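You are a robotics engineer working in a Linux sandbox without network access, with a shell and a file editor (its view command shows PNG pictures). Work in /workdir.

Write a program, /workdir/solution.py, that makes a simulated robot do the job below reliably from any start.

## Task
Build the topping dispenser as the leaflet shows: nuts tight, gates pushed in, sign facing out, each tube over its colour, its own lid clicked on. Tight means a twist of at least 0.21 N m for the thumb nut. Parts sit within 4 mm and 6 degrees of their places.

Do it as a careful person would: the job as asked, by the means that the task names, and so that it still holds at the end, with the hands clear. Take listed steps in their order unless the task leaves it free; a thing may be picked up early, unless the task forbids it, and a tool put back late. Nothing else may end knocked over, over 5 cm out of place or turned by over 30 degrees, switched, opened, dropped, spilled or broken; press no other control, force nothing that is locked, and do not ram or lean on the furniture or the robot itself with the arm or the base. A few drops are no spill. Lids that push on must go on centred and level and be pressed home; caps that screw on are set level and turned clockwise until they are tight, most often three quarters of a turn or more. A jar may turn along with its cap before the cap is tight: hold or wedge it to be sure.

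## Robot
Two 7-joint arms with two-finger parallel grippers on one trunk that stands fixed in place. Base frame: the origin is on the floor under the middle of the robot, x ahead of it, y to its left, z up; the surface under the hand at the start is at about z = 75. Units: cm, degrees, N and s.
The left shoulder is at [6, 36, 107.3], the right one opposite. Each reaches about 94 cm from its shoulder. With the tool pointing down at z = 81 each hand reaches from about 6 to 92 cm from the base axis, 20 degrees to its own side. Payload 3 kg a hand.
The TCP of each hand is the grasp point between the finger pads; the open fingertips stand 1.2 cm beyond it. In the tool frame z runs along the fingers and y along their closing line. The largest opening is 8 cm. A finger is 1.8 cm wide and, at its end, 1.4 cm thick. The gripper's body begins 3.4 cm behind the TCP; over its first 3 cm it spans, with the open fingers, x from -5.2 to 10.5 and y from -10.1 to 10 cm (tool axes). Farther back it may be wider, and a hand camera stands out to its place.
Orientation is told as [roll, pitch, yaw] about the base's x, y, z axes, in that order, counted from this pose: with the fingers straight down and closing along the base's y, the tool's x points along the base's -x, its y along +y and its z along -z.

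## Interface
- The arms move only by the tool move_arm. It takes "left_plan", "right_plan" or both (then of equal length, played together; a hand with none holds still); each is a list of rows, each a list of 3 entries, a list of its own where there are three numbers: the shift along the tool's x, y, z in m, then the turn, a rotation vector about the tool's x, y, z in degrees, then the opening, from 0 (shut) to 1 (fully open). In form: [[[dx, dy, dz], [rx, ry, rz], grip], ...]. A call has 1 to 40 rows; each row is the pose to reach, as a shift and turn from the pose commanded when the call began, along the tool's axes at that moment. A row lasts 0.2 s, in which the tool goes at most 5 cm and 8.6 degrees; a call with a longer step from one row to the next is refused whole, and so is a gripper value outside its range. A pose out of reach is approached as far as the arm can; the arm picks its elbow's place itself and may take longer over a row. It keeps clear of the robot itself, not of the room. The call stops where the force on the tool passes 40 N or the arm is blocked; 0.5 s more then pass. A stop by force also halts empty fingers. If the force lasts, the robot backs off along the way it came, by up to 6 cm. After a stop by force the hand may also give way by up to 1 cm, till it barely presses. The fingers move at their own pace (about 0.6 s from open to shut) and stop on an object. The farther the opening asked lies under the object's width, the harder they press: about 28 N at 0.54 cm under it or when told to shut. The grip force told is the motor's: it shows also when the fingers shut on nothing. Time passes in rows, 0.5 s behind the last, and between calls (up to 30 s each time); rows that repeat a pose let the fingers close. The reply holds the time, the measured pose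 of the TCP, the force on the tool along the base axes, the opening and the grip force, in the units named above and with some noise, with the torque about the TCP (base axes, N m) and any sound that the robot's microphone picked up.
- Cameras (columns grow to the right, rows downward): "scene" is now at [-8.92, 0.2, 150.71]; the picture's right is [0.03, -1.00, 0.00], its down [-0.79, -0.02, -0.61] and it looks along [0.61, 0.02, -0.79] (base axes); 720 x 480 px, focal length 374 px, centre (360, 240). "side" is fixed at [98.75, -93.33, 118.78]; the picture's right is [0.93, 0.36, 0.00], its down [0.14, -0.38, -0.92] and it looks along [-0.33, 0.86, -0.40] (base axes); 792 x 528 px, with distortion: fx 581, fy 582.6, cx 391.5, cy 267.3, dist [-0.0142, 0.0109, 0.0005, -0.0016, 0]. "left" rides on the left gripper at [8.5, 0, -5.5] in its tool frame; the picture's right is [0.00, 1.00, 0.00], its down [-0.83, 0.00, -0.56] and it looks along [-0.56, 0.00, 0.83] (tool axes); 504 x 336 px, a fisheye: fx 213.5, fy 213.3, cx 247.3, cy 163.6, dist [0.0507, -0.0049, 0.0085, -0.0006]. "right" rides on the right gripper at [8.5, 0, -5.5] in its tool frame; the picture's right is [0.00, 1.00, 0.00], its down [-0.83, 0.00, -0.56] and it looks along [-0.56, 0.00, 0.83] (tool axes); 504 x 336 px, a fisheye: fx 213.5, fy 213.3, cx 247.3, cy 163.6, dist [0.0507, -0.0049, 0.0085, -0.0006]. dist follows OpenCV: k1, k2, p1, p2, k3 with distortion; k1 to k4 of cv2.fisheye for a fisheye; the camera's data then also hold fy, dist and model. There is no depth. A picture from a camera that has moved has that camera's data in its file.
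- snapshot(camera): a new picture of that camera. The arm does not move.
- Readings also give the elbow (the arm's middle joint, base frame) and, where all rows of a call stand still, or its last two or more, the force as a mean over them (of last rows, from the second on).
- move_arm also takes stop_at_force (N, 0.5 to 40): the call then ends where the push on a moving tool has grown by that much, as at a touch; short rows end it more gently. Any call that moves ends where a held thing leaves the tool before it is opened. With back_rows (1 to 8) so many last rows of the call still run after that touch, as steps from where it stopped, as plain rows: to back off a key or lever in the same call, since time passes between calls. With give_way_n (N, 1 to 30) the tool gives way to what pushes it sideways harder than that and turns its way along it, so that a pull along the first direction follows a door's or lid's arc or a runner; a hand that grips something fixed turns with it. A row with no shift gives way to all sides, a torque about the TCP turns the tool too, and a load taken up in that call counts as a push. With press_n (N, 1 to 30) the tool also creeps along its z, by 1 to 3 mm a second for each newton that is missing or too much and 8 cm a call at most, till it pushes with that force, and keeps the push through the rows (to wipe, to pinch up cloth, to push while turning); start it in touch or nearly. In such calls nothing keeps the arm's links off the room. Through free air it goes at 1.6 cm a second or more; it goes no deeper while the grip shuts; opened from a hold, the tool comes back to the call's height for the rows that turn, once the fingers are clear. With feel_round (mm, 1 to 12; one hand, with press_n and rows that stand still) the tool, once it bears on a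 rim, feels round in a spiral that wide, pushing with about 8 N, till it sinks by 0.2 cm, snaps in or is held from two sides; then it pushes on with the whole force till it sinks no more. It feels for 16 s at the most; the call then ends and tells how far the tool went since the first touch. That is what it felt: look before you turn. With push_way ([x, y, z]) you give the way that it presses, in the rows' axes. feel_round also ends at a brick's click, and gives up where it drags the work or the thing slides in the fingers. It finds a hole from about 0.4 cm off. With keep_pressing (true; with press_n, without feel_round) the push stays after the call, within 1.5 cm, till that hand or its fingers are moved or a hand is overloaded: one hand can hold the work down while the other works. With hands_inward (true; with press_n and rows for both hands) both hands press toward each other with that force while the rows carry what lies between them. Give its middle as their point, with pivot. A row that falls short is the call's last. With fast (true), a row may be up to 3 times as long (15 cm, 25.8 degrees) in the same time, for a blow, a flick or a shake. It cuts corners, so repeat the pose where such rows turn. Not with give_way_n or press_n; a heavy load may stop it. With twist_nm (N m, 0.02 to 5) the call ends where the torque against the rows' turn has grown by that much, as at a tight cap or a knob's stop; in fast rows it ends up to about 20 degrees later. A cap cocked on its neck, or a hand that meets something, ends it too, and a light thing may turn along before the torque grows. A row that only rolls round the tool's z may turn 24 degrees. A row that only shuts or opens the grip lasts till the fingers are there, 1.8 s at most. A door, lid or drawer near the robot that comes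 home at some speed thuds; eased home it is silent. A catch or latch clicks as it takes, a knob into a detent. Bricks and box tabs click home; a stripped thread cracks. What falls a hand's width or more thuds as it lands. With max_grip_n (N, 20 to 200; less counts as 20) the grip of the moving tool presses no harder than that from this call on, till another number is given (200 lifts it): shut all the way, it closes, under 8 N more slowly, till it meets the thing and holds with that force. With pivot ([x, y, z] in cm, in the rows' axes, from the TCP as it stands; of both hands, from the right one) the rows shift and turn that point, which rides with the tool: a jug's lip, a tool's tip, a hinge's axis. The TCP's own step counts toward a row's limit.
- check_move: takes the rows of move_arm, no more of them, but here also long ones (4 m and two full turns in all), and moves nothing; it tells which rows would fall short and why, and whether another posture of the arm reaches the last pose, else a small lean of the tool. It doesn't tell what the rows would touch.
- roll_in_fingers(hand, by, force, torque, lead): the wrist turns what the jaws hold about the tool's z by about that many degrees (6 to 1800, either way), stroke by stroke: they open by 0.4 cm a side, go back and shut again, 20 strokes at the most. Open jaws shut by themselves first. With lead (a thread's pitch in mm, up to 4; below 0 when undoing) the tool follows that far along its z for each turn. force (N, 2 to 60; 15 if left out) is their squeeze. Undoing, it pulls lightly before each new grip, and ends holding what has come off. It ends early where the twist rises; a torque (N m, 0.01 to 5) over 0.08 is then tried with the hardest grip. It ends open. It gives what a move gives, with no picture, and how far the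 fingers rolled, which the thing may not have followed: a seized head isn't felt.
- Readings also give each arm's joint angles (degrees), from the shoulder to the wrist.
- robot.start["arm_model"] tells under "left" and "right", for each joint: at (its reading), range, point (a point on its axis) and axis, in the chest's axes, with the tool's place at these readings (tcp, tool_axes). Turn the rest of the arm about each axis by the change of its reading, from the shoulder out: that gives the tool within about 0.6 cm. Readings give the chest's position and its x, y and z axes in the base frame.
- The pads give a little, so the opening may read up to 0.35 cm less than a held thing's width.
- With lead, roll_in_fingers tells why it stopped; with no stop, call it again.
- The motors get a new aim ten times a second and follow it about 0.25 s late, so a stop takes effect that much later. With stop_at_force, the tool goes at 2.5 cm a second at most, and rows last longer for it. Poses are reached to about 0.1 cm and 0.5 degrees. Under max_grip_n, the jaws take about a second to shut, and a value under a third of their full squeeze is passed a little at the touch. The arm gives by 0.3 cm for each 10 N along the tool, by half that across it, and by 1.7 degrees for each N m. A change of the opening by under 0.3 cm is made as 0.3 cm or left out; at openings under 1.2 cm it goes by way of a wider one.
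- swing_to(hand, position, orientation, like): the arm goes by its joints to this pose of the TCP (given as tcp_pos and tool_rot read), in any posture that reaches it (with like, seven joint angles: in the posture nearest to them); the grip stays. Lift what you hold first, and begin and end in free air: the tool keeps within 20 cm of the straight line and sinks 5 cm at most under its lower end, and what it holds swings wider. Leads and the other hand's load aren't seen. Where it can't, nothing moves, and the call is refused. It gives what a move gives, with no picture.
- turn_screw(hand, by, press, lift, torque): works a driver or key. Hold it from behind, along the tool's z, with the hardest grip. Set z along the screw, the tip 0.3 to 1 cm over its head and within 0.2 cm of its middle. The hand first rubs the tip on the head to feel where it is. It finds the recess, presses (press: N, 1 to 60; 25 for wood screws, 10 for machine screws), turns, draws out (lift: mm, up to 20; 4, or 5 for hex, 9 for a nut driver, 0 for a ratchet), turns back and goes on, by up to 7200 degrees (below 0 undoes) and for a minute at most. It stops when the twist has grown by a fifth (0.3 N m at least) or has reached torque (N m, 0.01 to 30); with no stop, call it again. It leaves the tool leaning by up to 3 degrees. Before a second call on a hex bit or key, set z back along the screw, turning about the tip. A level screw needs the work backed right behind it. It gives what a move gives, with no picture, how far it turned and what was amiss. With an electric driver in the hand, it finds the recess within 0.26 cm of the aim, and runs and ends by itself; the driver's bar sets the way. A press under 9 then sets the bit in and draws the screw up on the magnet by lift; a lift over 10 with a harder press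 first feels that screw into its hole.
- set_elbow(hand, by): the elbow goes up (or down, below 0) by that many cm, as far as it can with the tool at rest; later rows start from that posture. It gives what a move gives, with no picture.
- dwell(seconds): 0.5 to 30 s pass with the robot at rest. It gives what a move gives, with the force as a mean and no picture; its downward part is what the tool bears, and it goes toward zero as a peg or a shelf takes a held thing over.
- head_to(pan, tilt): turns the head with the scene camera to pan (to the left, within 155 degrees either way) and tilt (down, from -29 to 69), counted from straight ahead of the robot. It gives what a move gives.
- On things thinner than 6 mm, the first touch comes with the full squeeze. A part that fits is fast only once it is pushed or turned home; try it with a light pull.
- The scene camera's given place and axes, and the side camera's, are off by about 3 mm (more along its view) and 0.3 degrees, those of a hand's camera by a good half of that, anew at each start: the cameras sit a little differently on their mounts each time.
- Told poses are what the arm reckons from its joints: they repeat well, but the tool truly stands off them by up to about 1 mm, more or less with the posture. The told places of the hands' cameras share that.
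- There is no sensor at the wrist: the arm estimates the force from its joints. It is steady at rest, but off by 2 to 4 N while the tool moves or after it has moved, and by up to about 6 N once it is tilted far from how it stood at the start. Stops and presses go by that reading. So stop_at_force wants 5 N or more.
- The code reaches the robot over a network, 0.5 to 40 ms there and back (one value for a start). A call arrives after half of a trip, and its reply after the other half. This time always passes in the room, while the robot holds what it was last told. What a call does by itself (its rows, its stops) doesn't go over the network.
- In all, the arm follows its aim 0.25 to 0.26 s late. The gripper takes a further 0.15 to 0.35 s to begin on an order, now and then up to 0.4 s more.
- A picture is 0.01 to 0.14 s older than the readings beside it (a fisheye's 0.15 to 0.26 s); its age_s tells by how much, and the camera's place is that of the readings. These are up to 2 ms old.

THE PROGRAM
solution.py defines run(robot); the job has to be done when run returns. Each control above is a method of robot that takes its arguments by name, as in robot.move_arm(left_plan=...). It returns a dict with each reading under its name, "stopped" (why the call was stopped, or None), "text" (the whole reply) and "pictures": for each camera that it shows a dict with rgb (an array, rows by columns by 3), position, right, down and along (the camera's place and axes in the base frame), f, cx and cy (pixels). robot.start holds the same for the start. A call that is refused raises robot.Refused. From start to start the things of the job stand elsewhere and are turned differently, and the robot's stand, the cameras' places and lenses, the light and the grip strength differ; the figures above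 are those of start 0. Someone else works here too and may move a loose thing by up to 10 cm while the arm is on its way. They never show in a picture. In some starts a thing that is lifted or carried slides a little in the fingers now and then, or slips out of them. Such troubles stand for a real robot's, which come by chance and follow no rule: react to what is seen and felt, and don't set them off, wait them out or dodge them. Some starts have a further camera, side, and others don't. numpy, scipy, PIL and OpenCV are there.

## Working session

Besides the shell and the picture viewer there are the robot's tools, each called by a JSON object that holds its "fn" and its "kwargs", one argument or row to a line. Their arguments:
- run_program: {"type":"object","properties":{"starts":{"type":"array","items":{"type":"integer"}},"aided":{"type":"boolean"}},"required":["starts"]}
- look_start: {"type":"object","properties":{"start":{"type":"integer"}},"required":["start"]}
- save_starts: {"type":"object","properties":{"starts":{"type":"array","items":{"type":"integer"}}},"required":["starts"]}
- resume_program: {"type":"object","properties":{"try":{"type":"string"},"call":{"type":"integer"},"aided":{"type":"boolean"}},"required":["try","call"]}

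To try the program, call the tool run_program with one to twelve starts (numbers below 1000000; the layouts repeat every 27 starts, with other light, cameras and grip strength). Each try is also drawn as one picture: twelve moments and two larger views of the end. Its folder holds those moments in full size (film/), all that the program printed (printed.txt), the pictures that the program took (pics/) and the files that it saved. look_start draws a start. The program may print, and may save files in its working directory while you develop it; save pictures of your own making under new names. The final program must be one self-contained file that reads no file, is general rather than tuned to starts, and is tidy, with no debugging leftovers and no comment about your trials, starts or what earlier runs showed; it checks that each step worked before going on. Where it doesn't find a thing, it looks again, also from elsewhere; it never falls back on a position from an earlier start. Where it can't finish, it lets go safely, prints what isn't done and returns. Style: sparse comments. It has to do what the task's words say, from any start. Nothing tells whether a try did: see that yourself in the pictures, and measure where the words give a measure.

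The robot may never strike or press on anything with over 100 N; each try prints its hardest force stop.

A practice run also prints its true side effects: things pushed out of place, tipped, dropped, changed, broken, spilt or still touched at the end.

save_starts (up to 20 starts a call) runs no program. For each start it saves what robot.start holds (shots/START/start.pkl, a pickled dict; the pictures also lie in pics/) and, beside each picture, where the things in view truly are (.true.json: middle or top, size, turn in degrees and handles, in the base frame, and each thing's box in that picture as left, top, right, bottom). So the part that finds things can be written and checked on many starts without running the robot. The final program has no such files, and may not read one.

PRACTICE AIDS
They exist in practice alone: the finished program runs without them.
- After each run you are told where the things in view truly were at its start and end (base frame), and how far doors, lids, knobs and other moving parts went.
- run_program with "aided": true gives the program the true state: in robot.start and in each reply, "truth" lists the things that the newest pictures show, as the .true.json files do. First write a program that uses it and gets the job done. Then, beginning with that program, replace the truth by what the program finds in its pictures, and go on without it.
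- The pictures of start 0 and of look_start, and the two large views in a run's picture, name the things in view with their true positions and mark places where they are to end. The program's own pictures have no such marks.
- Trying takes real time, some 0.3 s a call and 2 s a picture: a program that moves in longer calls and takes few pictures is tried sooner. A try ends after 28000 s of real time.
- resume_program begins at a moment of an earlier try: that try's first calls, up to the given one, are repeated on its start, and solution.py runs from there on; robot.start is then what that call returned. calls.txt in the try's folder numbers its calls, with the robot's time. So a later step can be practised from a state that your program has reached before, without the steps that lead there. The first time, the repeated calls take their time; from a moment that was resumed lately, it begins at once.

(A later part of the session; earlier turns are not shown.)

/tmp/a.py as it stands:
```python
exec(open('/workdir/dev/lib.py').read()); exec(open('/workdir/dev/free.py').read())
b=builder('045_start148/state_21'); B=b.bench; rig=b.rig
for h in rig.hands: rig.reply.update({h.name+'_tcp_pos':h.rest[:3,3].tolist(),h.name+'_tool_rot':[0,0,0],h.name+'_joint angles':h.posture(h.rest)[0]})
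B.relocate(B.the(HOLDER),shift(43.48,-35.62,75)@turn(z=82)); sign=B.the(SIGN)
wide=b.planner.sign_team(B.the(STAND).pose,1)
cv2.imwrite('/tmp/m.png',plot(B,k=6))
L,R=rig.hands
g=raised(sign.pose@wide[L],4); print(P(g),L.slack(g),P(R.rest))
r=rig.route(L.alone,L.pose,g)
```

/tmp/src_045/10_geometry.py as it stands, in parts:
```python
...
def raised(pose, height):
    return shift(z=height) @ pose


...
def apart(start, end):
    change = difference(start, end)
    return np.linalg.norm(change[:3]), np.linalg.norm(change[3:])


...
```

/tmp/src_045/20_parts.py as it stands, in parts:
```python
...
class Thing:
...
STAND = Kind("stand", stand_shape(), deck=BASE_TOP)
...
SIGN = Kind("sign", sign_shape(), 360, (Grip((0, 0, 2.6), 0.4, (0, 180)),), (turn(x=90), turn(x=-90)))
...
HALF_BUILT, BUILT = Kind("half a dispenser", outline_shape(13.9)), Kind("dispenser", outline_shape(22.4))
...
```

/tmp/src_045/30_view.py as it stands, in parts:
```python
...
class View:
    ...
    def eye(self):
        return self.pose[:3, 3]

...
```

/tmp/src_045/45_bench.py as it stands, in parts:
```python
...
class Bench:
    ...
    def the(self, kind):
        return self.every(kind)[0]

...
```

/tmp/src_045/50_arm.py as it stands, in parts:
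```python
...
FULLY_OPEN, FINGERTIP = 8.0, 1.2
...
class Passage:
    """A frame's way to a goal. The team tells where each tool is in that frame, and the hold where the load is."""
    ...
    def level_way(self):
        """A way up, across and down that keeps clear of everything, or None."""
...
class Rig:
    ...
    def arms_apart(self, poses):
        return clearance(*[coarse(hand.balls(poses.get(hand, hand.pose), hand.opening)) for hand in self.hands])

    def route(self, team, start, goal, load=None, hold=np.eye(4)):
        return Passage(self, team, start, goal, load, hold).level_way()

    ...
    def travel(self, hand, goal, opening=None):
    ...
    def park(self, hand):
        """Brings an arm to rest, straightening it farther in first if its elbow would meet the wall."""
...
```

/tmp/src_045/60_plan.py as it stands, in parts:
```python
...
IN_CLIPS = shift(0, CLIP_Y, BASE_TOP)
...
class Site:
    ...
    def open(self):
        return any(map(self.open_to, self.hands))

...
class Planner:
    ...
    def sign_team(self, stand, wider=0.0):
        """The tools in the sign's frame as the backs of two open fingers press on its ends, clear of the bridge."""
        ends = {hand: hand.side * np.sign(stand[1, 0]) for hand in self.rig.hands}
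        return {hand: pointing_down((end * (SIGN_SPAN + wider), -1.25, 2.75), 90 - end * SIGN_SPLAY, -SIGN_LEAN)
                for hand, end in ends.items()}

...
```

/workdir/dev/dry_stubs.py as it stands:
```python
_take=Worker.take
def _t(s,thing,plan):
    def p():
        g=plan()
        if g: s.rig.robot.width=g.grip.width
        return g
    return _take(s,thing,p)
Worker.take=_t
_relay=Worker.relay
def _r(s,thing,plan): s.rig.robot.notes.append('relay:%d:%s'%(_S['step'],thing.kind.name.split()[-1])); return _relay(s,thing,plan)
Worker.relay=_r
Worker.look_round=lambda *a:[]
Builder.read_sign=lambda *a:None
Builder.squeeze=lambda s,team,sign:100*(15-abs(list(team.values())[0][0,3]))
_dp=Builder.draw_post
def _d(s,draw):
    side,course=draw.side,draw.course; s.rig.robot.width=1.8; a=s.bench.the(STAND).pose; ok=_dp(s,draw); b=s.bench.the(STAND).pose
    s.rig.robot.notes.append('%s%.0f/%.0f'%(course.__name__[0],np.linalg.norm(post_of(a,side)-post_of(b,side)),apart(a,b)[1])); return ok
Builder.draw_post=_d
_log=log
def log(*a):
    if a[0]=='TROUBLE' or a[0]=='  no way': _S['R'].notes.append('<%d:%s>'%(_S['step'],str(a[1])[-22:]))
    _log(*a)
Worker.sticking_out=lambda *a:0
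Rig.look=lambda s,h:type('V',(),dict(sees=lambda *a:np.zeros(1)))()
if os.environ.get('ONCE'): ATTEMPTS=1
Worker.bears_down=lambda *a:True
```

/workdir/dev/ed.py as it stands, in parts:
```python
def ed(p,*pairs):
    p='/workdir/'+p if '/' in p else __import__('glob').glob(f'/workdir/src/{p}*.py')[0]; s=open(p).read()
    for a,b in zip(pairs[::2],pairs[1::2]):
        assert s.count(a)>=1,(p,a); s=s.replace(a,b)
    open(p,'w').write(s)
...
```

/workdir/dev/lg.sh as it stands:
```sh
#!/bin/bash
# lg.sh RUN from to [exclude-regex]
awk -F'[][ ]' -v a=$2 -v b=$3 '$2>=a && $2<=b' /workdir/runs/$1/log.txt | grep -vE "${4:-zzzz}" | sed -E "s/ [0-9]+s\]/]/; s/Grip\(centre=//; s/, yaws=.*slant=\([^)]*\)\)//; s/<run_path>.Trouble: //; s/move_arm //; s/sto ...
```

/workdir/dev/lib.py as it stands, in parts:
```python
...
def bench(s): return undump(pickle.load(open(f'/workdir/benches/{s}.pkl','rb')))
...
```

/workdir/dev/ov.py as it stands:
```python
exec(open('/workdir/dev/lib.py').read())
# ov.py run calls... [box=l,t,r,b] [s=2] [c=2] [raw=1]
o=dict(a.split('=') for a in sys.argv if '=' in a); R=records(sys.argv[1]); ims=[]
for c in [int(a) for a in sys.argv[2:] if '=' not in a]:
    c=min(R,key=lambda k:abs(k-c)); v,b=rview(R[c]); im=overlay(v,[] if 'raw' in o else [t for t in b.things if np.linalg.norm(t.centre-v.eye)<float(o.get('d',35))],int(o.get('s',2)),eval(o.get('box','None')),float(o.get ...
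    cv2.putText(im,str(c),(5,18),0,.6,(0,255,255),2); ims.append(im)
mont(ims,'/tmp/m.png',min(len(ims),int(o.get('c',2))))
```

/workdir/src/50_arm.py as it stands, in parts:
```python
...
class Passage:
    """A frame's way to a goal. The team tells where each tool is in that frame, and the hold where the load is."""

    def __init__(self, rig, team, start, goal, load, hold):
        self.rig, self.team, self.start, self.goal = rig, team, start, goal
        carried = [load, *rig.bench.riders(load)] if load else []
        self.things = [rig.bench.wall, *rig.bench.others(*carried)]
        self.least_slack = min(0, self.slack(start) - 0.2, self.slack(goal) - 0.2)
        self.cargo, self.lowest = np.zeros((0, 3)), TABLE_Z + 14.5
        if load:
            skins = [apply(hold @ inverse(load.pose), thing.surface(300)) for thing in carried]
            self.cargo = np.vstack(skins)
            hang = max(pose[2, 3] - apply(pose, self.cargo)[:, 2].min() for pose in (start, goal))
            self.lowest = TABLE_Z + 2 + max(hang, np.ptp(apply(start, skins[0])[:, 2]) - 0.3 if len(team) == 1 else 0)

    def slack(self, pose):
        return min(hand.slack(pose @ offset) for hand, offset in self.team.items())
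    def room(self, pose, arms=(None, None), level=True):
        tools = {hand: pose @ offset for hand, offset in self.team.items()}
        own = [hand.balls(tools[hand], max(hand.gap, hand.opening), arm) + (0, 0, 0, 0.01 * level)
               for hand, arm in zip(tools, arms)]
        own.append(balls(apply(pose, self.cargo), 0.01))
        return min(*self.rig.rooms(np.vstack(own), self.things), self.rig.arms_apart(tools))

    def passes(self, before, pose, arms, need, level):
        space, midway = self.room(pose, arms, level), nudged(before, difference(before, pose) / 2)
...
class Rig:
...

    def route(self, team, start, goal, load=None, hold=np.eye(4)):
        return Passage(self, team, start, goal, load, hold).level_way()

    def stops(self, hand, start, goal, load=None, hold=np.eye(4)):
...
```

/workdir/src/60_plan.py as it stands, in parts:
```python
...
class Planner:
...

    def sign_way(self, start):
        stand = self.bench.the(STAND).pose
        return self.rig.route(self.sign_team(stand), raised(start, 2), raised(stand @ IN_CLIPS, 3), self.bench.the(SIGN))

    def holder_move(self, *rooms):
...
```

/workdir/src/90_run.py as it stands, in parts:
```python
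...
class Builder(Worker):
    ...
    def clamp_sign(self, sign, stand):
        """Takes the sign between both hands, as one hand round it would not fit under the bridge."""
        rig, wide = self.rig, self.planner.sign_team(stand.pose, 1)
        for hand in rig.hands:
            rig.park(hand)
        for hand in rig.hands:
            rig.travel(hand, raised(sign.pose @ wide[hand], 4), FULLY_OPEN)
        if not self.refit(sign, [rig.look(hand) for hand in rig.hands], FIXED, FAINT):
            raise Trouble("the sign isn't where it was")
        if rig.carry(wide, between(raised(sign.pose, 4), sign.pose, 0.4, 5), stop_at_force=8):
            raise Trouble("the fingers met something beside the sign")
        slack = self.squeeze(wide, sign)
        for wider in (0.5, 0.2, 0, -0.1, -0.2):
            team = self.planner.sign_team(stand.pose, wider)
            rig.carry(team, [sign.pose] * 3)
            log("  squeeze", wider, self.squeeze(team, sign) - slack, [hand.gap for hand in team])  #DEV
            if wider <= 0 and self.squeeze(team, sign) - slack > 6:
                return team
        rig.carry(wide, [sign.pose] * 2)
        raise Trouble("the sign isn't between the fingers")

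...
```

```bash
cd /workdir && python /tmp/a.py | awk 'NR%2==1' | head -30; grep -n "def between" -A22 src/10_geometry.py
```

```text
(46.84 -20.76 82.35|-14.0 t153.5) 2.462362692716809 (46.00 -37.00 112.00|180.0 t180.0)
  room 112 17 1 26 3 (46.55 3.73 97.29|57.1 t156.2) 0.2 ['left brown lid -0.03', 'cargo wall 3.00'] arms 22.5
  room 112 20 1 26 4 (46.65 -4.43 97.00|34.1 t154.3) 0.2 ['left brown lid -0.60', 'cargo wall 3.00'] arms 15.1
  room 112 26 1 26 6 (46.84 -20.76 95.50|-14.0 t153.5) 0.2 ['left wall 3.00', 'cargo wall 3.00'] arms -1.7
  room 112 26 1 26 7 (46.84 -20.76 99.50|-14.0 t153.5) 0.2 ['left wall 3.00', 'cargo wall 3.00'] arms -1.1
  room 112 26 1 26 8 (46.84 -20.76 102.04|-14.0 t153.5) 0.2 ['left wall 3.00', 'cargo wall 3.00'] arms -1.5
  room 112 25 1 26 8 (46.81 -18.04 103.18|-5.9 t153.3) 0.2 ['left wall 3.00', 'cargo wall 3.00'] arms 0.2
  room 118 28 3 26 8 (46.84 -20.76 102.44|-14.0 t153.5) 0.2 ['left wall 3.00', 'cargo wall 3.00'] arms -1.7
  room 112 18 1 27 3 (51.12 5.70 97.00|54.5 t155.9) 0.2 ['left brown lid -0.09', 'cargo wall 3.00'] arms 24.4
  room 112 20 1 27 4 (50.46 -0.01 97.56|39.8 t154.7) 0.2 ['left brown lid -0.05', 'cargo wall 3.00'] arms 18.9
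  room 112 26 1 26 6 (46.84 -20.76 95.50|-14.0 t153.5) 0.2 ['left wall 3.00', 'cargo wall 3.00'] arms -1.7
  room 112 26 1 26 7 (46.84 -20.76 99.50|-14.0 t153.5) 0.2 ['left wall 3.00', 'cargo wall 3.00'] arms -1.1
  room 112 26 1 26 8 (46.84 -20.76 102.04|-14.0 t153.5) 0.2 ['left wall 3.00', 'cargo wall 3.00'] arms -1.5
  room 112 25 1 27 8 (47.45 -17.57 110.50|-5.9 t153.3) 0.2 ['left wall 3.00', 'cargo wall 3.00'] arms -0.9
  room 118 27 3 28 8 (47.74 -15.98 112.80|-1.9 t153.3) 0.2 ['left wall 3.00', 'cargo wall 3.00'] arms -0.8
  room 112 16 1 31 3 (59.65 16.34 98.67|68.9 t157.6) 0.2 ['left green lid -0.87', 'cargo wall 3.00'] arms 35.0
  room 112 18 1 31 4 (59.30 10.85 99.00|54.5 t155.9) 0.2 ['left pink lid 1.64', 'cargo wall 3.00'] arms 29.9
  room 112 21 1 32 6 (58.28 1.40 98.67|26.2 t153.9) 0.2 ['left brown lid 0.87', 'cargo wall 3.00'] arms 20.4
  slack 112 (54.15 -15.37 99.50|-14.0 t153.5) [  43.   60.    0.   34.   13.  109. -150.]
  slack 112 (54.15 -15.37 102.04|-14.0 t153.5) [  42.   62.    0.   27.   14.  114. -148.]
  slack 112 (54.15 -15.37 102.82|-14.0 t153.5) [  42.   61.    0.   27.   14.  115. -148.]
  slack 118 (54.15 -15.37 102.44|-14.0 t153.5) [  42.   62.    0.   27.   14.  115. -148.]
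  room 112 18 1 27 3 (48.27 3.90 97.00|54.5 t155.9) 0.2 ['left brown lid -0.29', 'cargo wall 3.00'] arms 22.9
  room 112 20 1 27 4 (48.06 -1.51 97.56|39.8 t154.7) 0.2 ['left pink lid 0.03', 'cargo wall 3.00'] arms 17.8
  room 112 26 1 26 6 (46.84 -20.76 95.50|-14.0 t153.5) 0.2 ['left wall 3.00', 'cargo wall 3.00'] arms -1.7
  room 112 26 1 26 7 (46.84 -20.76 99.50|-14.0 t153.5) 0.2 ['left wall 3.00', 'cargo wall 3.00'] arms -1.1
  room 112 26 1 26 8 (46.84 -20.76 102.04|-14.0 t153.5) 0.2 ['left wall 3.00', 'cargo wall 3.00'] arms -1.5
  room 112 25 1 27 8 (47.05 -17.87 110.50|-5.9 t153.3) 0.2 ['left wall 3.00', 'cargo wall 3.00'] arms -1.1
  room 118 27 3 29 8 (47.15 -16.42 113.30|-1.9 t153.3) 0.2 ['left wall 3.00', 'cargo wall 3.00'] arms -1.3
77:def between(start, end, step, turn_step, long_way=False):
78-    change = difference(start, end)
79-    if long_way:
80-        change[3:] -= 360 * unit(change[3:])
81-    count = max(1, int(np.ceil(max(np.linalg.norm(change[:3]) / step, np.linalg.norm(change[3:]) / turn_step))))
82-    return [nudged(start, change * k / count) for k in range(1, count + 1)]
83-
84-
85-def through(poses, step, turn_step):
86-    legs = [pair for pair in zip(poses, poses[1:]) if max(apart(*pair)) > 0.01]
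87-    return [pose for leg in legs for pose in between(*leg, step, turn_step)]
88-
89-
90-def yaw_of(pose):
91-    return np.degrees(np.arctan2(pose[1, 0], pose[0, 0]))
92-
93-
94-def tilt_of(pose):
95-    return np.degrees(np.arccos(max(-1, min(pose[2, 2], 1))))
96-
97-
98-def tilt_axis(pose):
99-    """The axis of its own about which a pose is tilted."""
```

```bash
cd /workdir && sed -n '1,/def sign_team/p' src/60_plan.py
```

```text
# ---------------------------------------------------------------- planning

PITCHES = [0] + [side * angle for angle in (10, 15, 20, 30, 38, 41, 45, 52, 60, 75, 90, 105, 120, 130, 150) for side in SIDES]
FIXTURES = (LEAFLET, EASEL_FOOT, RACK)
FURNITURE = (*FIXTURES, HOLDER, SIGN)
IN_CLIPS = shift(0, CLIP_Y, BASE_TOP)
SIGN_SPAN, SIGN_LEAN, SIGN_SPLAY = 14.15, 26.5, 6
BRACES = ((PITCH, ROW_Y, 13.9, 0), (14.3, -4.6, BASE_TOP, 0.3), (POST_X, ROW_Y, 12.4, 1.5))  # x, y, z and a cost
BRACE_GAP = 1.5
MOST_INWARD = 60
POST_GRIP_Z, POST_WIDTH, POST_LIFT = 8.9, 1.8, 0.4


@dataclass
class Seat:
    """Where a part belongs on its parent, how deep it goes in along which of its axes, and how much of that is stiff."""
    parent: Thing
    offset: np.ndarray
    depth: float
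    stiff: float = 0.0
    axis: tuple = (0, 0, -1)
    gripping: bool = False
    hands: list = None

    def pose(self, short=0.0):
        return self.parent.pose @ self.offset @ shift(*-short * np.array(self.axis))

    def hover(self, hand, height=6):
        return raised(self.pose(self.depth + 1.5) @ inverse(hand.hold), height)

    def has_hold_of(self, thing):
        short = (self.pose() - thing.pose)[:3, 3] @ self.way
        distance, angle = apart(self.pose(short), thing.pose)
        return self.gripping and -1 < short < self.depth and distance < 0.8 and angle < 15

    @property
    def way(self):
        return self.pose()[:3, :3] @ self.axis


@dataclass
class Grasp:
    """A way to bring a part to a goal: take is the tool in the part's frame, hold the part in the tool's."""
    cost: float
    hand: Hand
    grip: Grip
    take: np.ndarray
    hold: np.ndarray
    goal: np.ndarray


@dataclass
class Stroke:
    """A level move of the shut fingertips that pushes a part from behind, or drags it by pressing on its top."""
    cost: float
    hand: Hand
    tool: np.ndarray
    way: np.ndarray
    pressing: bool


@lru_cache(maxsize=8192)
def tool_on_part(grip, yaw, pitch):
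    return turn(*grip.slant) @ pointing_down(grip.centre, yaw, pitch)


def tips_at(point, yaw, pitch):
    return pointing_down(point, yaw, pitch) @ shift(0.9 * np.sign(pitch), 0, -FINGERTIP)


class Site:
    """A pose in which a part is taken or put, with the best tool pose there for each way of holding it."""

    def __init__(self, rig, thing, pose, most_lean=60, ignored=(), foreseen=(), makeshift=False):
        self.rig, self.part, self.most_lean = rig, Thing(thing.kind, pose), most_lean
        self.things = [rig.bench.wall, *rig.bench.others(thing, *rig.bench.riders(thing), *ignored), *foreseen]
        self.hands, self.run_up, self.exact = rig.hands, [np.zeros(3)], False
        self.grips = makeshift_grips(self.part) if makeshift else thing.kind.grips
        if pose is thing.pose and any(other.kind in SMALL and thing.bears(other) for other in self.things):
            self.grips = ()
        self.turns = pose @ np.array(thing.kind.symmetries[:1 if makeshift else None])
        self.stance = lru_cache(maxsize=None)(self.stance)

    def strain(self, hand, tool, spare=0.4):
        if lean_of(tool) > self.most_lean + 3 or hand not in self.hands:
            return np.inf
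        joints, slack = hand.posture(tool)[:2]
        if joints[0] > MOST_INWARD or slack < spare or (slack := min(slack, hand.slack(raised(tool, 12)))) < spare:
            return np.inf
        failures = [angle for distance, angle in (apart(pose, tool) for pose in hand.failures) if distance < 3]
        if len(failures) > 2:
            return np.inf
        return ((lean_of(tool) / 20) ** 2 + 1.5 / (slack + 0.5) + abs(joints[6]) / 400
                + max(-hand.side * tool[1, 3], 0) / 20 + sum(1 + 5 * ramp(angle, 90, 0) for angle in failures))

    def crowding(self, hand, tool, gap):
        own = hand.balls(tool, gap)
        if over_table(own) < 0.1 or (not hand.load and self.rig.rooms(own, [self.part])[0] < 0.1):
            return np.inf
        if self.rig.rooms(np.vstack([own[::9], own[-ARM_BALLS:]]), self.things).min() < 0.35:
            return np.inf
        own = np.vstack([own + (*offset, 0) for offset in self.run_up])
        rooms = self.rig.rooms(own, self.things)
        other = self.rig.other(hand)
        if rooms.min() < 0.35 or self.rig.arms_apart({hand: raised(tool, 20), other: other.rest}) < 2:
            return np.inf
        if not self.rig.free_above(own, [thing for thing in self.things if thing.centre[2] > tool[2, 3]], 0.2):
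            return np.inf
        above = np.vstack([coarse(own) + (0, 0, height, 0) for height in range(0, 26, 3)])
        approach = self.rig.rooms(above, self.rig.bench.every(LEAFLET)).min()
        return np.inf if approach < -0.2 else (np.maximum(2 - rooms, 0) ** 2).sum() + (3 - approach) ** 2 / 2

    def effort(self, hand, tool):
        """What it costs to have the shut fingers in a pose."""
        strain = self.strain(hand, tool, 0.05)
        return strain + self.crowding(hand, tool, 0) if strain < np.inf else strain

    def stance(self, hand, grip, yaw, pitch):
        best = np.inf, None
        if not grip.pitches[0] <= pitch <= grip.pitches[1] or (grip.rough and self.exact):
            return best
        tools = self.turns @ tool_on_part(grip, yaw, pitch)
        tools = tools[tools[:, 2, 2] < -np.cos(np.radians(self.most_lean + 3))]
        for strain, k in sorted((self.strain(hand, tool, 0.05 if grip.rough else 0.4), k) for k, tool in enumerate(tools)):
            if strain >= best[0]:
                break
            cost = strain + self.crowding(hand, tools[k], grip.width + grip.play)
            if cost < best[0]:
                best = cost, tools[k]
        return best

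    def open_to(self, hand):
        return any(self.stance(hand, grip, yaw, pitch)[1] is not None
                   for pitch in PITCHES for grip in self.grips for yaw in grip.yaws)

    def open(self):
        return any(map(self.open_to, self.hands))

    def takers(self):
        return list(filter(self.open_to, self.hands))


def post_of(stand, side):
    return apply(stand, (side * POST_X, ROW_Y, POST_GRIP_Z))


def post_travel(start, goal):
    return sum(np.linalg.norm(post_of(goal, side) - post_of(start, side)) for side in SIDES)


def swivelled(pose, pivot, angle):
    return shift(*pivot) @ turn(z=angle) @ shift(*-pivot) @ pose


def heel_of(stand, side):
    """The point about which the stand turns while its other end is lifted."""
    return apply(stand, (side * 16.8, 0, POST_GRIP_Z))


def towed(stand, side, goal):
    """The stand's poses as a post is drawn straight till that end is where it is in the goal."""
    way, poses = np.zeros(3), [stand]
    for _ in range(3):
        way += heel_of(goal, side) - heel_of(poses[-1], side)
        poses, count = [stand], int(np.linalg.norm(way)) + 1
        for _ in range(count):
            post = post_of(poses[-1], side)
            lever = post - heel_of(poses[-1], -side)
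            spin = np.cross(lever, way / count)[2] / (lever @ lever)
            poses.append(shift(*way / count) @ swivelled(poses[-1], post, np.degrees(spin)))
    return poses


def swung(stand, side, goal):
    """The stand's poses as a post is led round the far end till the stand is turned like the goal."""
    angle = wrapped(yaw_of(goal) - yaw_of(stand))
    return [swivelled(stand, heel_of(stand, -side), part) for part in np.linspace(0, angle, int(abs(angle) / 2) + 2)]


@dataclass
class Draw:
    """One move of the stand by the post on one side."""
    course: callable
    side: int
    start: np.ndarray
    goal: np.ndarray

    @cached_property
    def poses(self):
        return self.course(self.start, self.side, self.goal)


def passed_by(draws):
    return [pose for draw in draws for pose in draw.poses]


class Planner:
    """Chooses grasps, stopovers and the stand's place. It moves nothing."""

    def __init__(self, rig):
        self.rig, self.bench = rig, rig.bench
        self.dispenser, self.holder_home = Thing(BUILT, self.bench.the(STAND).pose), None

    def site(self, thing, pose=None, most_lean=60, **company):
        return Site(self.rig, thing, thing.pose if pose is None else pose, most_lean, **company)

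    def imagined(self, things):
        """A planner for a bench with other things on it."""
        rig = copy.copy(self.rig)
        rig.bench = copy.copy(self.bench)
        rig.bench.things = things
        return Planner(rig)

    def finished(self, stand, outline=BUILT):
        return self.imagined([*self.bench.every(*FURNITURE), Thing(STAND, stand), Thing(outline, stand)])

    def shut_in(self, thing, outline):
        """Whether a loose part can be got at now, but not once the dispenser has grown to this outline."""
        later = self.finished(self.dispenser.pose, STAND if thing.kind is CUP else outline)
        return not later.site(thing, None, 50).open() and self.site(thing, ignored=self.bench.loose).open()

    def target(self, thing, seat):
        site = self.site(thing, seat.pose(), 20)
        site.exact = True
        if seat.gripping:
            seat.hands = site.hands = seat.hands or self.pushers(thing, seat)
            site.run_up = np.outer(spread(-seat.depth - 1, 0, 2.1), seat.way)
        return site

    def pushers(self, thing, seat):
        """The hands that can push a part into its seat while the other one holds the stand."""
        grip, hands = thing.kind.grips[0], []
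        for hand in self.rig.hands:
            tool = max((seat.pose() @ pointing_down(grip.centre, yaw) for yaw in grip.yaws), key=hand.slack)
            if any(True for _ in self.braces(self.rig.other(hand), seat, inverse(tool) @ seat.pose(), 1.3)):
                hands.append(hand)
        return hands or self.rig.hands

    def grasp(self, source, target):
        best = None
        for pitch, grip, hand in itertools.product(PITCHES, source.grips, self.rig.hands):
            least_lean = 0 if any(grip.slant) else abs(abs(pitch) - tilt_of(target.part.pose))
            for yaw in grip.yaws:
                bound = (best.cost if best else 1000) - grip.cost
                if least_lean <= target.most_lean + 3 and (least_lean / 20) ** 2 < bound:
                    first, take = source.stance(hand, grip, yaw, pitch)
                    second, put = target.stance(hand, grip, yaw, pitch) if first < bound else (np.inf, None)
                    if first + second < bound:
                        best = Grasp(first + second + grip.cost, hand, grip, inverse(source.part.pose) @ take,
                                     inverse(put) @ target.part.pose, target.part.pose)
        return best

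    def can_carry(self, thing, grasp):
        start, end = thing.pose @ grasp.take, grasp.goal @ inverse(grasp.hold)
        return self.rig.stops(grasp.hand, raised(start, 2), raised(end, 6), thing, grasp.hold)

    def resting_places(self, thing, rest, near, reserved=(), teams=()):
        """Free poses on the table that a hand of each team reaches."""
        kind = self.bench.whole(thing)
        things = [self.bench.wall, *self.bench.others(thing, *self.bench.riders(thing)), *reserved]
        for point in self.bench.free_spots(thing, near, reserved, 3 if tilt_of(rest) < 1 else 6):
            if all(any(hand.slack(pointing_down(point + 4 * UP)) > 0.5 for hand in team) for team in teams):
                for yaw in range(0, max(kind.period, 1) if tilt_of(rest) < 1 else 360, 30):
                    pose = shift(*point) @ turn(z=yaw) @ rest
                    skin = apply(pose, thinned(kind.shape.skin, 150))
                    if on_table(self.bench.table, skin, 4) and self.rig.rooms(balls(skin, 0.01), things).min() > 1.5:
                        yield pose

    def righting(self, thing, pose):
        """The first of the moves that set a tipped part upright where it lies."""
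        site = self.site(thing, pose)
        for goal in thing.kind.less_tipped(pose):
            last = tilt_of(thing.kind.settled(goal)) < 20
            grasp = self.grasp(site, self.site(thing, goal, ignored=self.bench.loose if last else ()))
            if grasp and (last or self.righting(thing, thing.kind.settled(goal))):
                return grasp
        return None

    def stopover(self, thing, target=None, reserved=(), makeshift=False):
        """A move to a place on the table from which the target is in reach, or where the part can be righted."""
        source, kind = self.site(thing, makeshift=makeshift), thing.kind
        teams = [site.takers() for site in (source, target) if site]
        near = [thing.centre, target.part.centre if target else (55, thing.centre[1], TABLE_Z)]
        if tilt_of(thing.pose) > 20:
            near += [(55, thing.centre[1] / 2, TABLE_Z)]
        foreseen = [] if target else [self.dispenser]
        tilt = tilt_of(thing.pose)
        rests = [turn(*tilt_axis(pose) * tilt_of(pose)) for pose in kind.less_tipped(thing.pose)]
        rests += [way for way in kind.tipped if abs(tilt_of(way) - tilt) <= 20]
        for rest in [kind.resting(rest) for rest in rests if tilt - tilt_of(rest) < (75 if makeshift else 105)]:
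            options = []
            for count, pose in zip(range(500), self.resting_places(thing, rest, near, reserved, teams)):
                site = self.site(thing, pose, foreseen=foreseen)
                first = second = self.grasp(source, site)
                if first and tilt_of(kind.settled(pose)) > 40:
                    second = self.righting(thing, kind.settled(pose))
                elif first and target and tilt_of(thing.pose) < 20:
                    second = self.grasp(site, target)
                if second:
                    options.append((first.cost + second.cost + 0.1 * len(options), first))
                if len(options) >= max(6 - count // 15, 1):
                    break
            if options:
                return min(options, key=lambda option: option[0])[1]
        return None if makeshift else self.stopover(thing, target, reserved, True)

    def vacancy(self, thing, reserved):
        """A place for a large part, and the fewest small ones that have to leave it."""
        loose, source, options = self.bench.loose, self.site(thing), []
        bare = self.imagined(self.bench.others(*loose))
        for pose in bare.resting_places(thing, np.eye(4), [thing.centre], reserved, [source.takers()]):
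            place = Thing(thing.kind, pose)
            options.append((place, [other for other in loose if place.distance(other.surface(40)).min() < 2]))
        for place, tenants in sorted(options, key=lambda option: len(option[1])):
            if self.grasp(source, self.site(thing, place.pose, ignored=tenants, foreseen=[self.dispenser])):
                return place, tenants
        raise Trouble(f"there is no place to put the {thing.kind.name} aside")

    def parking(self, hand):
        """A free place on the table for a hand's load as it is held."""
        thing = hand.load
        rests = [np.eye(4), *map(thing.kind.resting, thing.kind.tipped)]
        for rest in sorted(rests, key=lambda rest: lean_of(rest @ inverse(hand.hold))):
            for pose in itertools.islice(self.resting_places(thing, rest, [thing.centre], teams=[[hand]]), 400):
                for symmetry in thing.kind.symmetries:
                    site, tool = self.site(thing, pose @ symmetry), pose @ symmetry @ inverse(hand.hold)
                    if site.strain(hand, tool) < np.inf and site.crowding(hand, raised(tool, 0.3), hand.gap + 1) < 5:
                        return pose @ symmetry
        raise Trouble(f"there is no place to put the {thing.kind.name} down")

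    def crowders(self, thing):
        """The fewest neighbours that have to go before a thing can be taken, small ones if they will do."""
        for kinds, makeshift in itertools.product((SMALL, (*SMALL, TRAY, BRIDGE, HOLDER)), (False, True)):
            near = sorted((other for other in self.bench.every(*kinds) if other is not thing and not other.parent),
                          key=lambda other: thing.distance(other.surface(60)).min())
            if self.site(thing, ignored=near, makeshift=makeshift).open():
                for group in (group for count in range(4) for group in itertools.combinations(near[:5], count)):
                    if self.site(thing, ignored=group, makeshift=makeshift).open():
                        return group
        return ()

    def ways_out(self, thing):
        """Straight slides that bring a part to where it can be taken, the shortest first."""
        skin, things, ways = thing.surface(150) + 0.1 * UP, self.site(thing).things, []
        least = np.minimum(self.rig.rooms(balls(skin, 0.01), things), 0) - 0.4
        edges = [yaw_of(other.pose) for other in things if other.kind not in SMALL and other.distance(skin).min() < 2]
        for yaw in [*range(0, 360, 20), *(edge + k * 90 for edge in edges for k in range(4))]:
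            for way in np.outer(range(1, 31), turn(z=yaw)[:3, 0]):
                if (self.rig.rooms(balls(skin + way, 0.01), things) < least).any():
                    break
                if (round(np.linalg.norm(way)) % 4 == 0 and on_table(self.bench.table, skin + way, 4)
                        and self.site(thing, shift(*way) @ thing.pose, 45).open()):
                    ways.append(way)
                    break
        return sorted(ways, key=np.linalg.norm)

    def stroke(self, thing):
        """The best stroke that brings a part on toward a place where it can be taken, or None."""
        skin, strokes = thing.surface(), []
        top = skin[skin[:, 2] > skin[:, 2].max() - 0.1]

        @lru_cache(maxsize=None)
        def starts(*point):
            tools = [tips_at(point, yaw, pitch) for yaw in range(0, 360, 15) for pitch in PITCHES if abs(pitch) < 55]
            site = self.site(thing)
            options = [(site.effort(hand, tool), hand, tool) for hand, tool in itertools.product(self.rig.hands, tools)]
            return sorted((option for option in options if option[0] < np.inf), key=lambda option: option[0])

        def along(way, point, extra):
            sites = {share: self.site(thing, shift(*share * way) @ thing.pose) for share in (1, 0.67, 0.33)}
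            for cost, hand, tool in starts(*point):
                for share, site in sites.items():
                    cost += cost < np.inf and site.effort(hand, shift(*share * way) @ tool) / 3
                if cost < np.inf:
                    yield Stroke(cost + extra, hand, tool, way, point[2] > top[:, 2].max())

        for count, whole in enumerate(self.ways_out(thing)):
            ahead, length = unit(whole), np.linalg.norm(whole)
            rear = thing.centre - (((thing.centre - skin) @ ahead).max() + 1.9) * ahead
            points = [((*rear[:2], skin[:, 2].min() + 0.5), 0)]
            points += [(top[cdist([thing.centre + step * ahead], top).argmin()] + 0.3 * UP, 3 + step) for step in (0, 1.6)]
            for point, extra in points:
                strokes += itertools.islice(along(ahead * min(length, 8), point, extra + length / 2), 4)
            if strokes and count >= 3:
                break
        return min(strokes, key=lambda stroke: stroke.cost, default=None)

    def braces(self, hand, seat, hold, least_room):
        """Poses in which a hand's fingertips bear on the dispenser, clear of the other hand as it fills a seat."""
        rig, stand = self.rig, self.bench.the(STAND).pose
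        start, end = [seat.pose(short) @ inverse(hold) for short in (seat.depth + 1.5, -0.5)]
        push = [raised(start, 6), start, *between(start, end, 3.6, 5), raised(end, 4)]
        pusher = np.vstack([coarse(rig.other(hand).balls(tool, 5)) for tool in push])
        middle, things, options = apply(inverse(stand), end[:3, 3])[0], [self.bench.wall, *self.bench.things], []
        for (x, y, z, cost), side, yaw, pitch in itertools.product(BRACES, SIDES, range(0, 360, 30), range(-60, 61, 15)):
            tool = stand @ tips_at((side * x, y, z), yaw, pitch)
            if min(hand.slack(tool), hand.slack(raised(tool, 8))) > 1 and abs(side * x - middle) > 3:
                own = np.vstack([coarse(hand.balls(raised(tool, height), BRACE_GAP)) for height in (0, 3)])
                if (room := min(clearance(own, pusher), 4)) > least_room:
                    lever = 3 * (abs(side * x - middle) > 16)
                    options.append((cost + lever + 6 / room + (pitch / 45) ** 2 + 1 / hand.slack(tool), tool))
        for _, tool in sorted(options, key=lambda option: option[0]):
            own = hand.balls(raised(tool, 0.4), BRACE_GAP)
            if min(over_table(own), *rig.rooms(own, things)) > 0.9 and rig.free_above(own, things, 0.6):
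                yield tool

    def sign_team(self, stand, wider=0.0):
```

```bash
cd /workdir && cat > /tmp/e.py <<'E'
exec(open('/workdir/dev/ed.py').read())
ed('50', '''    """A frame's way to a goal. The team tells where each tool is in that frame, and the hold where the load is."""

    def __init__(self, rig, team, start, goal, load, hold):
        self.rig, self.team, self.start, self.goal = rig, team, start, goal
''', '''    """A frame's way to a goal.

    The team tells where each tool is in that frame, the hold where the load is, and idle where another hand will be.
    """

    def __init__(self, rig, team, start, goal, load, hold, idle=()):
        self.rig, self.team, self.start, self.goal, self.idle = rig, team, start, goal, dict(idle)
''', '''self.rig.arms_apart(tools))

    def passes''', '''self.rig.arms_apart({**self.idle, **tools}))

    def passes''', '''    def route(self, team, start, goal, load=None, hold=np.eye(4)):
        return Passage(self, team, start, goal, load, hold).level_way()
''', '''    def route(self, team, start, goal, load=None, hold=np.eye(4), idle=()):
        return Passage(self, team, start, goal, load, hold, idle).level_way()

    def file_in(self, goals):
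        """An order in which the hands can go from their rests to their goals, or None."""
        return next(((first, second) for first, second in itertools.permutations(goals)
                     if self.route(first.alone, first.rest, goals[first], idle={second: second.rest})
                     and self.route(second.alone, second.rest, goals[second], idle={first: goals[first]})), None)
''')
ed('60', '''    def sign_way(self, start):
        stand = self.bench.the(STAND).pose
        return self.rig.route(self.sign_team(stand), raised(start, 2), raised(stand @ IN_CLIPS, 3), self.bench.the(SIGN))
''', '''    def over_sign(self, pose):
        return {hand: raised(pose @ offset, 4) for hand, offset in self.sign_team(self.bench.the(STAND).pose, 1).items()}

    def sign_way(self, start):
        """Whether the hands have free ways to the sign in this pose, and on with it to its clips."""
        rig, stand = self.rig, self.bench.the(STAND).pose
        return (sum(apart(start, pose)[0] < 6 for pose in self.sign_tries) < 2
                and rig.route(self.sign_team(stand), raised(start, 2), raised(stand @ IN_CLIPS, 3), self.bench.the(SIGN))
                and rig.file_in(self.over_sign(start)))
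''', '''        self.dispenser, self.holder_home = Thing(BUILT, self.bench.the(STAND).pose), None
''', '''        self.dispenser, self.holder_home, self.sign_tries = Thing(BUILT, self.bench.the(STAND).pose), None, []
''')
ed('90', '''        rig, wide = self.rig, self.planner.sign_team(stand.pose, 1)
        for hand in rig.hands:
            rig.park(hand)
        for hand in rig.hands:
            rig.travel(hand, raised(sign.pose @ wide[hand], 4), FULLY_OPEN)
''', '''        rig, wide, above = self.rig, self.planner.sign_team(stand.pose, 1), self.planner.over_sign(sign.pose)
        self.planner.sign_tries.append(sign.pose)
        for hand in rig.hands:
            rig.park(hand)
        for hand in rig.file_in(above) or rig.hands:
            rig.travel(hand, above[hand], FULLY_OPEN)
''')
E
python /tmp/e.py; cat dev/dry.py; cat dev/dryall.sh; sed -n '/def free_spots/,$p' src/45_bench.py
```

```text
"""dry.py STATE|layout...: runs the planning and motion logic on a kinematic stand-in, with perfect sight."""
exec(open('/workdir/dev/lib.py').read())
VERB='-v' in sys.argv; _S['quiet']=not VERB
class Dry(FakeRobot):
    width=0
    def answer(s,**k): return dict(stopped=None,text='',**k)
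    def put(s,h,pose,q):
        s.rig.reply.update({h.name+'_tcp_pos':pose[:3,3].copy(),h.name+'_tool_rot':Rotation.from_matrix((pose@FINGERS_DOWN)[:3,:3]).as_euler('xyz',True),h.name+'_joint angles':q})
    def move_arm(s,**a):
        s.calls+=1
        for h in s.rig.hands:
            rows=a.get(h.name+'_plan')
            if not rows: continue
            p0=last=h.pose; q=h.reading('joint angles')
            for d,r,g in rows:
                pose=p0@shift(*np.array(d)*100)@turn(*r); dd,da=apart(last,pose); last=pose; s.rows+=1
                assert dd<5 and da<8.6,('long row',dd,da)
                for _ in range(2):
                    tool,pts,ax=h.chain(q); J=np.vstack([np.radians(np.cross(ax,tool[:3,3]-pts)).T,ax.T]); q=q+J.T@np.linalg.solve(J@J.T+1e-4*np.eye(6),difference(tool,pose))
                s.put(h,pose,q); T=[s.rig.bench.wall]+s.rig.bench.others(h.load,*[t for t in s.rig.bench.every(SIGN) if s.rig.other(h).load is t])
                if dd>.01 or da>.1:
                    own=h.balls(pose,h.gap,(pts[3],pts[4],ax[4]*np.sign(ax[4]@(pts[4]-pts[3])))); rm=s.rig.rooms(own,T)
                    if rm.min()<-.05 and not (g==0 and T[rm.argmin()].kind in (STAND,*LIDS) and not h.load) and T[rm.argmin()].kind is not SIGN: log('HIT',T[rm.argmin()].kind.name,rm.min(),own[(T[rm.argmin()].distance(own[:,:3])-own[:,3]).argmin(),3],h.gap,[(f.name,f.lineno) for f in traceback.extract_stack()[4:-3]]); s.hits[(_S['step'],T[rm.argmin()].kind.name)]=round(min(rm.min(),s.hits.get((_S['step'],T[rm.argmin()].kind.name),0)),1)
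            s.rig.reply[h.name+'_finger_gap']=g*8 if g else s.width
        return s.answer()
    def set_elbow(s,hand,by):
        h=s.rig.hands[hand=='right']; s.put(h,h.pose,np.array(h.posture(h.pose)[0])); return s.answer()
    def swing_to(s,hand,**a): return s.set_elbow(hand,0)
    def roll_in_fingers(s,hand,**a): s.rig.reply[hand+'_finger_gap']=3.75; return {'stopped':'torque asked for','text':'','fingers rolled':2200}
    def dwell(s,**a): return s.answer()
Rig.call=_call; Rig.look=lambda s,h:None
Worker.refit=lambda *a,**k:True; Worker.check_hold=lambda *a,**k:None; examine=lambda kind,pose,*a,**k:Thing(kind,pose)
exec(open('/workdir/dev/dry_stubs.py').read())
def dry(name):
    R=_S['R']=Dry(); R.calls=R.rows=0; R.hits={}; t0=time.time(); _S['step']=-1
    if '/' in name: B=builder(name); first=int(name[-2:])
    else:
        B=Builder(FakeRobot()); b=B.bench=B.rig.bench=bench(name); B.planner=Planner(B.rig); first=1
        if not b.every(SIGN): b.things.append(Thing(SIGN,b.the(HOLDER).pose@IN_HOLDER))
        sg=[t for t in truth(name) if 'sign' in t['name']][0]
        if abs(wrapped(yaw_of(b.the(HOLDER).pose)-sg['yaw']))>90: b.the(HOLDER).pose=b.the(HOLDER).pose@turn(z=180)
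        b.the(SIGN).pose=b.the(HOLDER).pose@IN_HOLDER; b.the(SIGN).parent=b.the(HOLDER)
        for t in b.things:
            if t.kind in SMALL+LARGE and tilt_of(t.pose)<5: t.pose[2,3]=75+(.65 if t.pose[2,3]>75.35 else 0)
    R.rig=B.rig; B.rig.robot=R
    if '/' not in name:
        for h in B.rig.hands: R.put(h,h.rest,np.array(h.posture(h.rest)[0]))
    out='ok'; notes=R.notes=[]
    for k,(nm,step) in enumerate(B.steps()):
        if k<first or k>LAST: continue
        _S['step']=k; log('STEP',k,nm); tag=name.split('/')[-1].split('_')[0]
        if tag!='state' and not os.environ.get('NOSAVE'): pickle.dump(_state(B),open('/workdir/runs/dry/%s_%02d.pkl'%(tag,k),'wb'))
        try: B.persist(step)
        except Trouble as e:
            out='FAIL %d %s: %s [%s]'%(k,nm,e,' '.join(f.name for f in traceback.extract_tb(e.__traceback__)[2:]))
            if VERB: traceback.print_exc()
            break
    print(name,out,'calls',R.calls,'rows',R.rows,'%.0fs'%(time.time()-t0),' '.join(notes),' '.join('!%d:%s%.1f'%(a,b,v) for (a,b),v in R.hits.items()),flush=True); return B
LAST=int(os.environ.get('LAST',99))
if __name__=='__main__':
    for n in sys.argv[1:]:
        if n[0]!='-': B=dry(n)
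#!/bin/bash
cd /workdir; L=${@:-$(seq 0 26)}; echo $L | tr ' ' '\n' | xargs -P 2 -n 1 timeout ${TO:-500} python dev/dry.py 2>&1 | sed -u 's/relay://g; s/ _t / /; s/ _r / /; s/ !\([789]\|1[01]\):bridge-[0-9.]*//g; s/ !1[234]:valve body-0.[0-6]//g' | grep --line-buffered "^[0-9d]\|Error\|src/" | stdbuf -oL cut -c1-260
    def free_spots(self, thing, near, reserved, step):
        """Places on the table for a thing, first the roomy ones that lie near the given points."""
        marks = [spread(6 - half, half - 6, step) for half in TABLE_HALF]
        points = apply(self.table.pose, list(itertools.product(*marks, [0])))
        others = [self.wall, *self.others(thing, *self.riders(thing)), *reserved]
        room = np.min([other.distance(points + 0.3 * UP) for other in others], 0) - min(thing.kind.shape.radius, 5)
        cost = np.maximum(6 - room, 0) ** 2 + sum(np.linalg.norm(points - point, axis=1) for point in near) / 3
        return [points[k] for k in np.argsort(cost) if room[k] > 0.5]
```

```bash
cd /workdir && (NOSAVE=1 python dev/dry.py 045_start148/state_21 2>&1 | tail -3) & cd /workdir; W=200 dev/lg.sh 045_start151 150 235 "elbow|swing_to|max_grip" | cut -c1-230 | head -70; wait
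```

```text
[151] seated [ 0.12 0.14 -0.12 1.12 -0.64 -0. ] 0.65
[151] STEP 6 bridge
[151] take bridge (50.02 8.47 75.00|90.0 t0.0) left (0, 0, 2.7), width=5.54 lean 15 5.66
[154] refit bridge (49.99 8.44 75.00|90.0 t0.0) [-0.04 -0.03 0. 0. 0. -0.03] 0.51
[155] {stop: 14} left [49.99, 8.44, 80.21] F [-1.6, -0.2, 0.7] gap 7.96 
[156] refit bridge (49.99 8.52 75.00|90.0 t0.0) [ 0. 0.08 0. 0. 0. -0.03] 0.54
[158] {stop: 14} left [49.98, 8.51, 78.67] F [-0.8, 0.9, 1.3] gap 6.15 
[159] {stop: 6} left [49.97, 8.55, 77.73] F [-0.1, 1.7, 1.0] gap 6.15 
[161] gripped 5.63 42.5 [-0.4 1.5 0.6] [-0.02 -0. -0.05 -0.19 0.2 -0. ]
[162] carry [2, 4, 8, 11, 14, 14, 15, 17] 
[163] {} left [60.56, 7.05, 96.92] F [0.4, 1.7, 0.8] gap 0.26 stopped in row 9 (left hand): the held thing left the tool; the commanded pose is now the measured one
[163] TROUBLE the bridge has slipped
[173] refit stand (61.39 6.95 75.00|86.7 t0.0) [ 0.07 -0.03 0. 0. 0. -0.15] 0.48
[179] searched bridge [60.59 7.04 85.07] [((60.60 7.04 84.27|87.1 t0.4), 1.0), ((77.59 -6.08 75.00|97.0 t0.0), 0.33)]
[188] searched bridge [77.59 -6.08 75.8 ] [((77.59 -6.08 75.00|97.0 t0.0), 0.33), ((77.90 -8.17 75.00|97.1 t0.0), 0.29)]
[208] searched bridge [77.65 -6.18 75.8 ] [((77.65 -6.18 75.00|97.1 t0.0), 0.28), ((77.63 -6.04 75.00|97.1 t0.0), 0.28)]
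[208] take bridge (77.59 -6.08 75.00|97.0 t0.0) right (0, 0, 1.4), width=5.6 lean 0 1.36
[212] refit bridge (77.69 -6.25 75.00|97.0 t0.0) [ 0.1 -0.17 0. 0. 0. 0. ] 0.34
[213] {stop: 14} right [77.64, -6.29, 79.98] F [-0.9, -0.4, -0.3] gap 8.01 
[214] refit bridge (77.68 -6.31 75.00|96.9 t0.0) [-0.01 -0.05 0. 0. 0. -0.03] 0.30
[216] {stop: 14} right [77.74, -6.3, 78.57] F [-0.4, -0.3, -1.2] gap 7.21 
[217] {stop: 6} right [77.62, -6.34, 76.33] F [-0.3, -0.5, -0.4] gap 7.21 
[219] gripped 5.54 41.9 [-1.4 -0.3 -0.1] [ 0.03 -0.02 -0.02 0.09 0.11 -0.24]
[220] carry [2, 4, 4, 4, 4, 4, 8, 11, 14, 14, 15, 17] 
[223] hold [-0.05 0. ] 0.28 gap 5.54
[225] hold [0.03 0.02] 0.30 gap 5.54
[228] {stop: 7} right [60.69, 6.94, 85.54] F [-0.3, -2.6, 1.5] gap 5.54 
[228] short -0.24
[231] seated [ 0.46 -0.16 -0.07 1.1 0.66 0.51] 0.43
[231] STEP 7 thumb nut
[231] take thumb nut (74.85 21.58 75.00|0.0 t0.0) left (0, 0, 1.95), width=2.95 lean 0 1.30
[234] refit thumb nut (73.62 9.52 75.00|0.0 t0.0) [ 0. -0. 0. 0. 0. 0.] 0.00
[234] refit tube (70.73 30.38 75.00|0.0 t0.0) [ 0.06 -0.12 0. 0. 0. -0. ] 0.03
[234] refit thumb nut (74.76 21.50 75.00|0.0 t0.0) [-0.08 -0.08 0. 0. 0. -0. ] 0.00
045_start148/state_21 ok calls 49 rows 576 14s relay:21:holder 
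```

```bash
cd /workdir && python dev/ov.py 045_start151 154 171 175 214 225 231 s=1 c=3 raw=1 && echo ok
```

```text
ok
```

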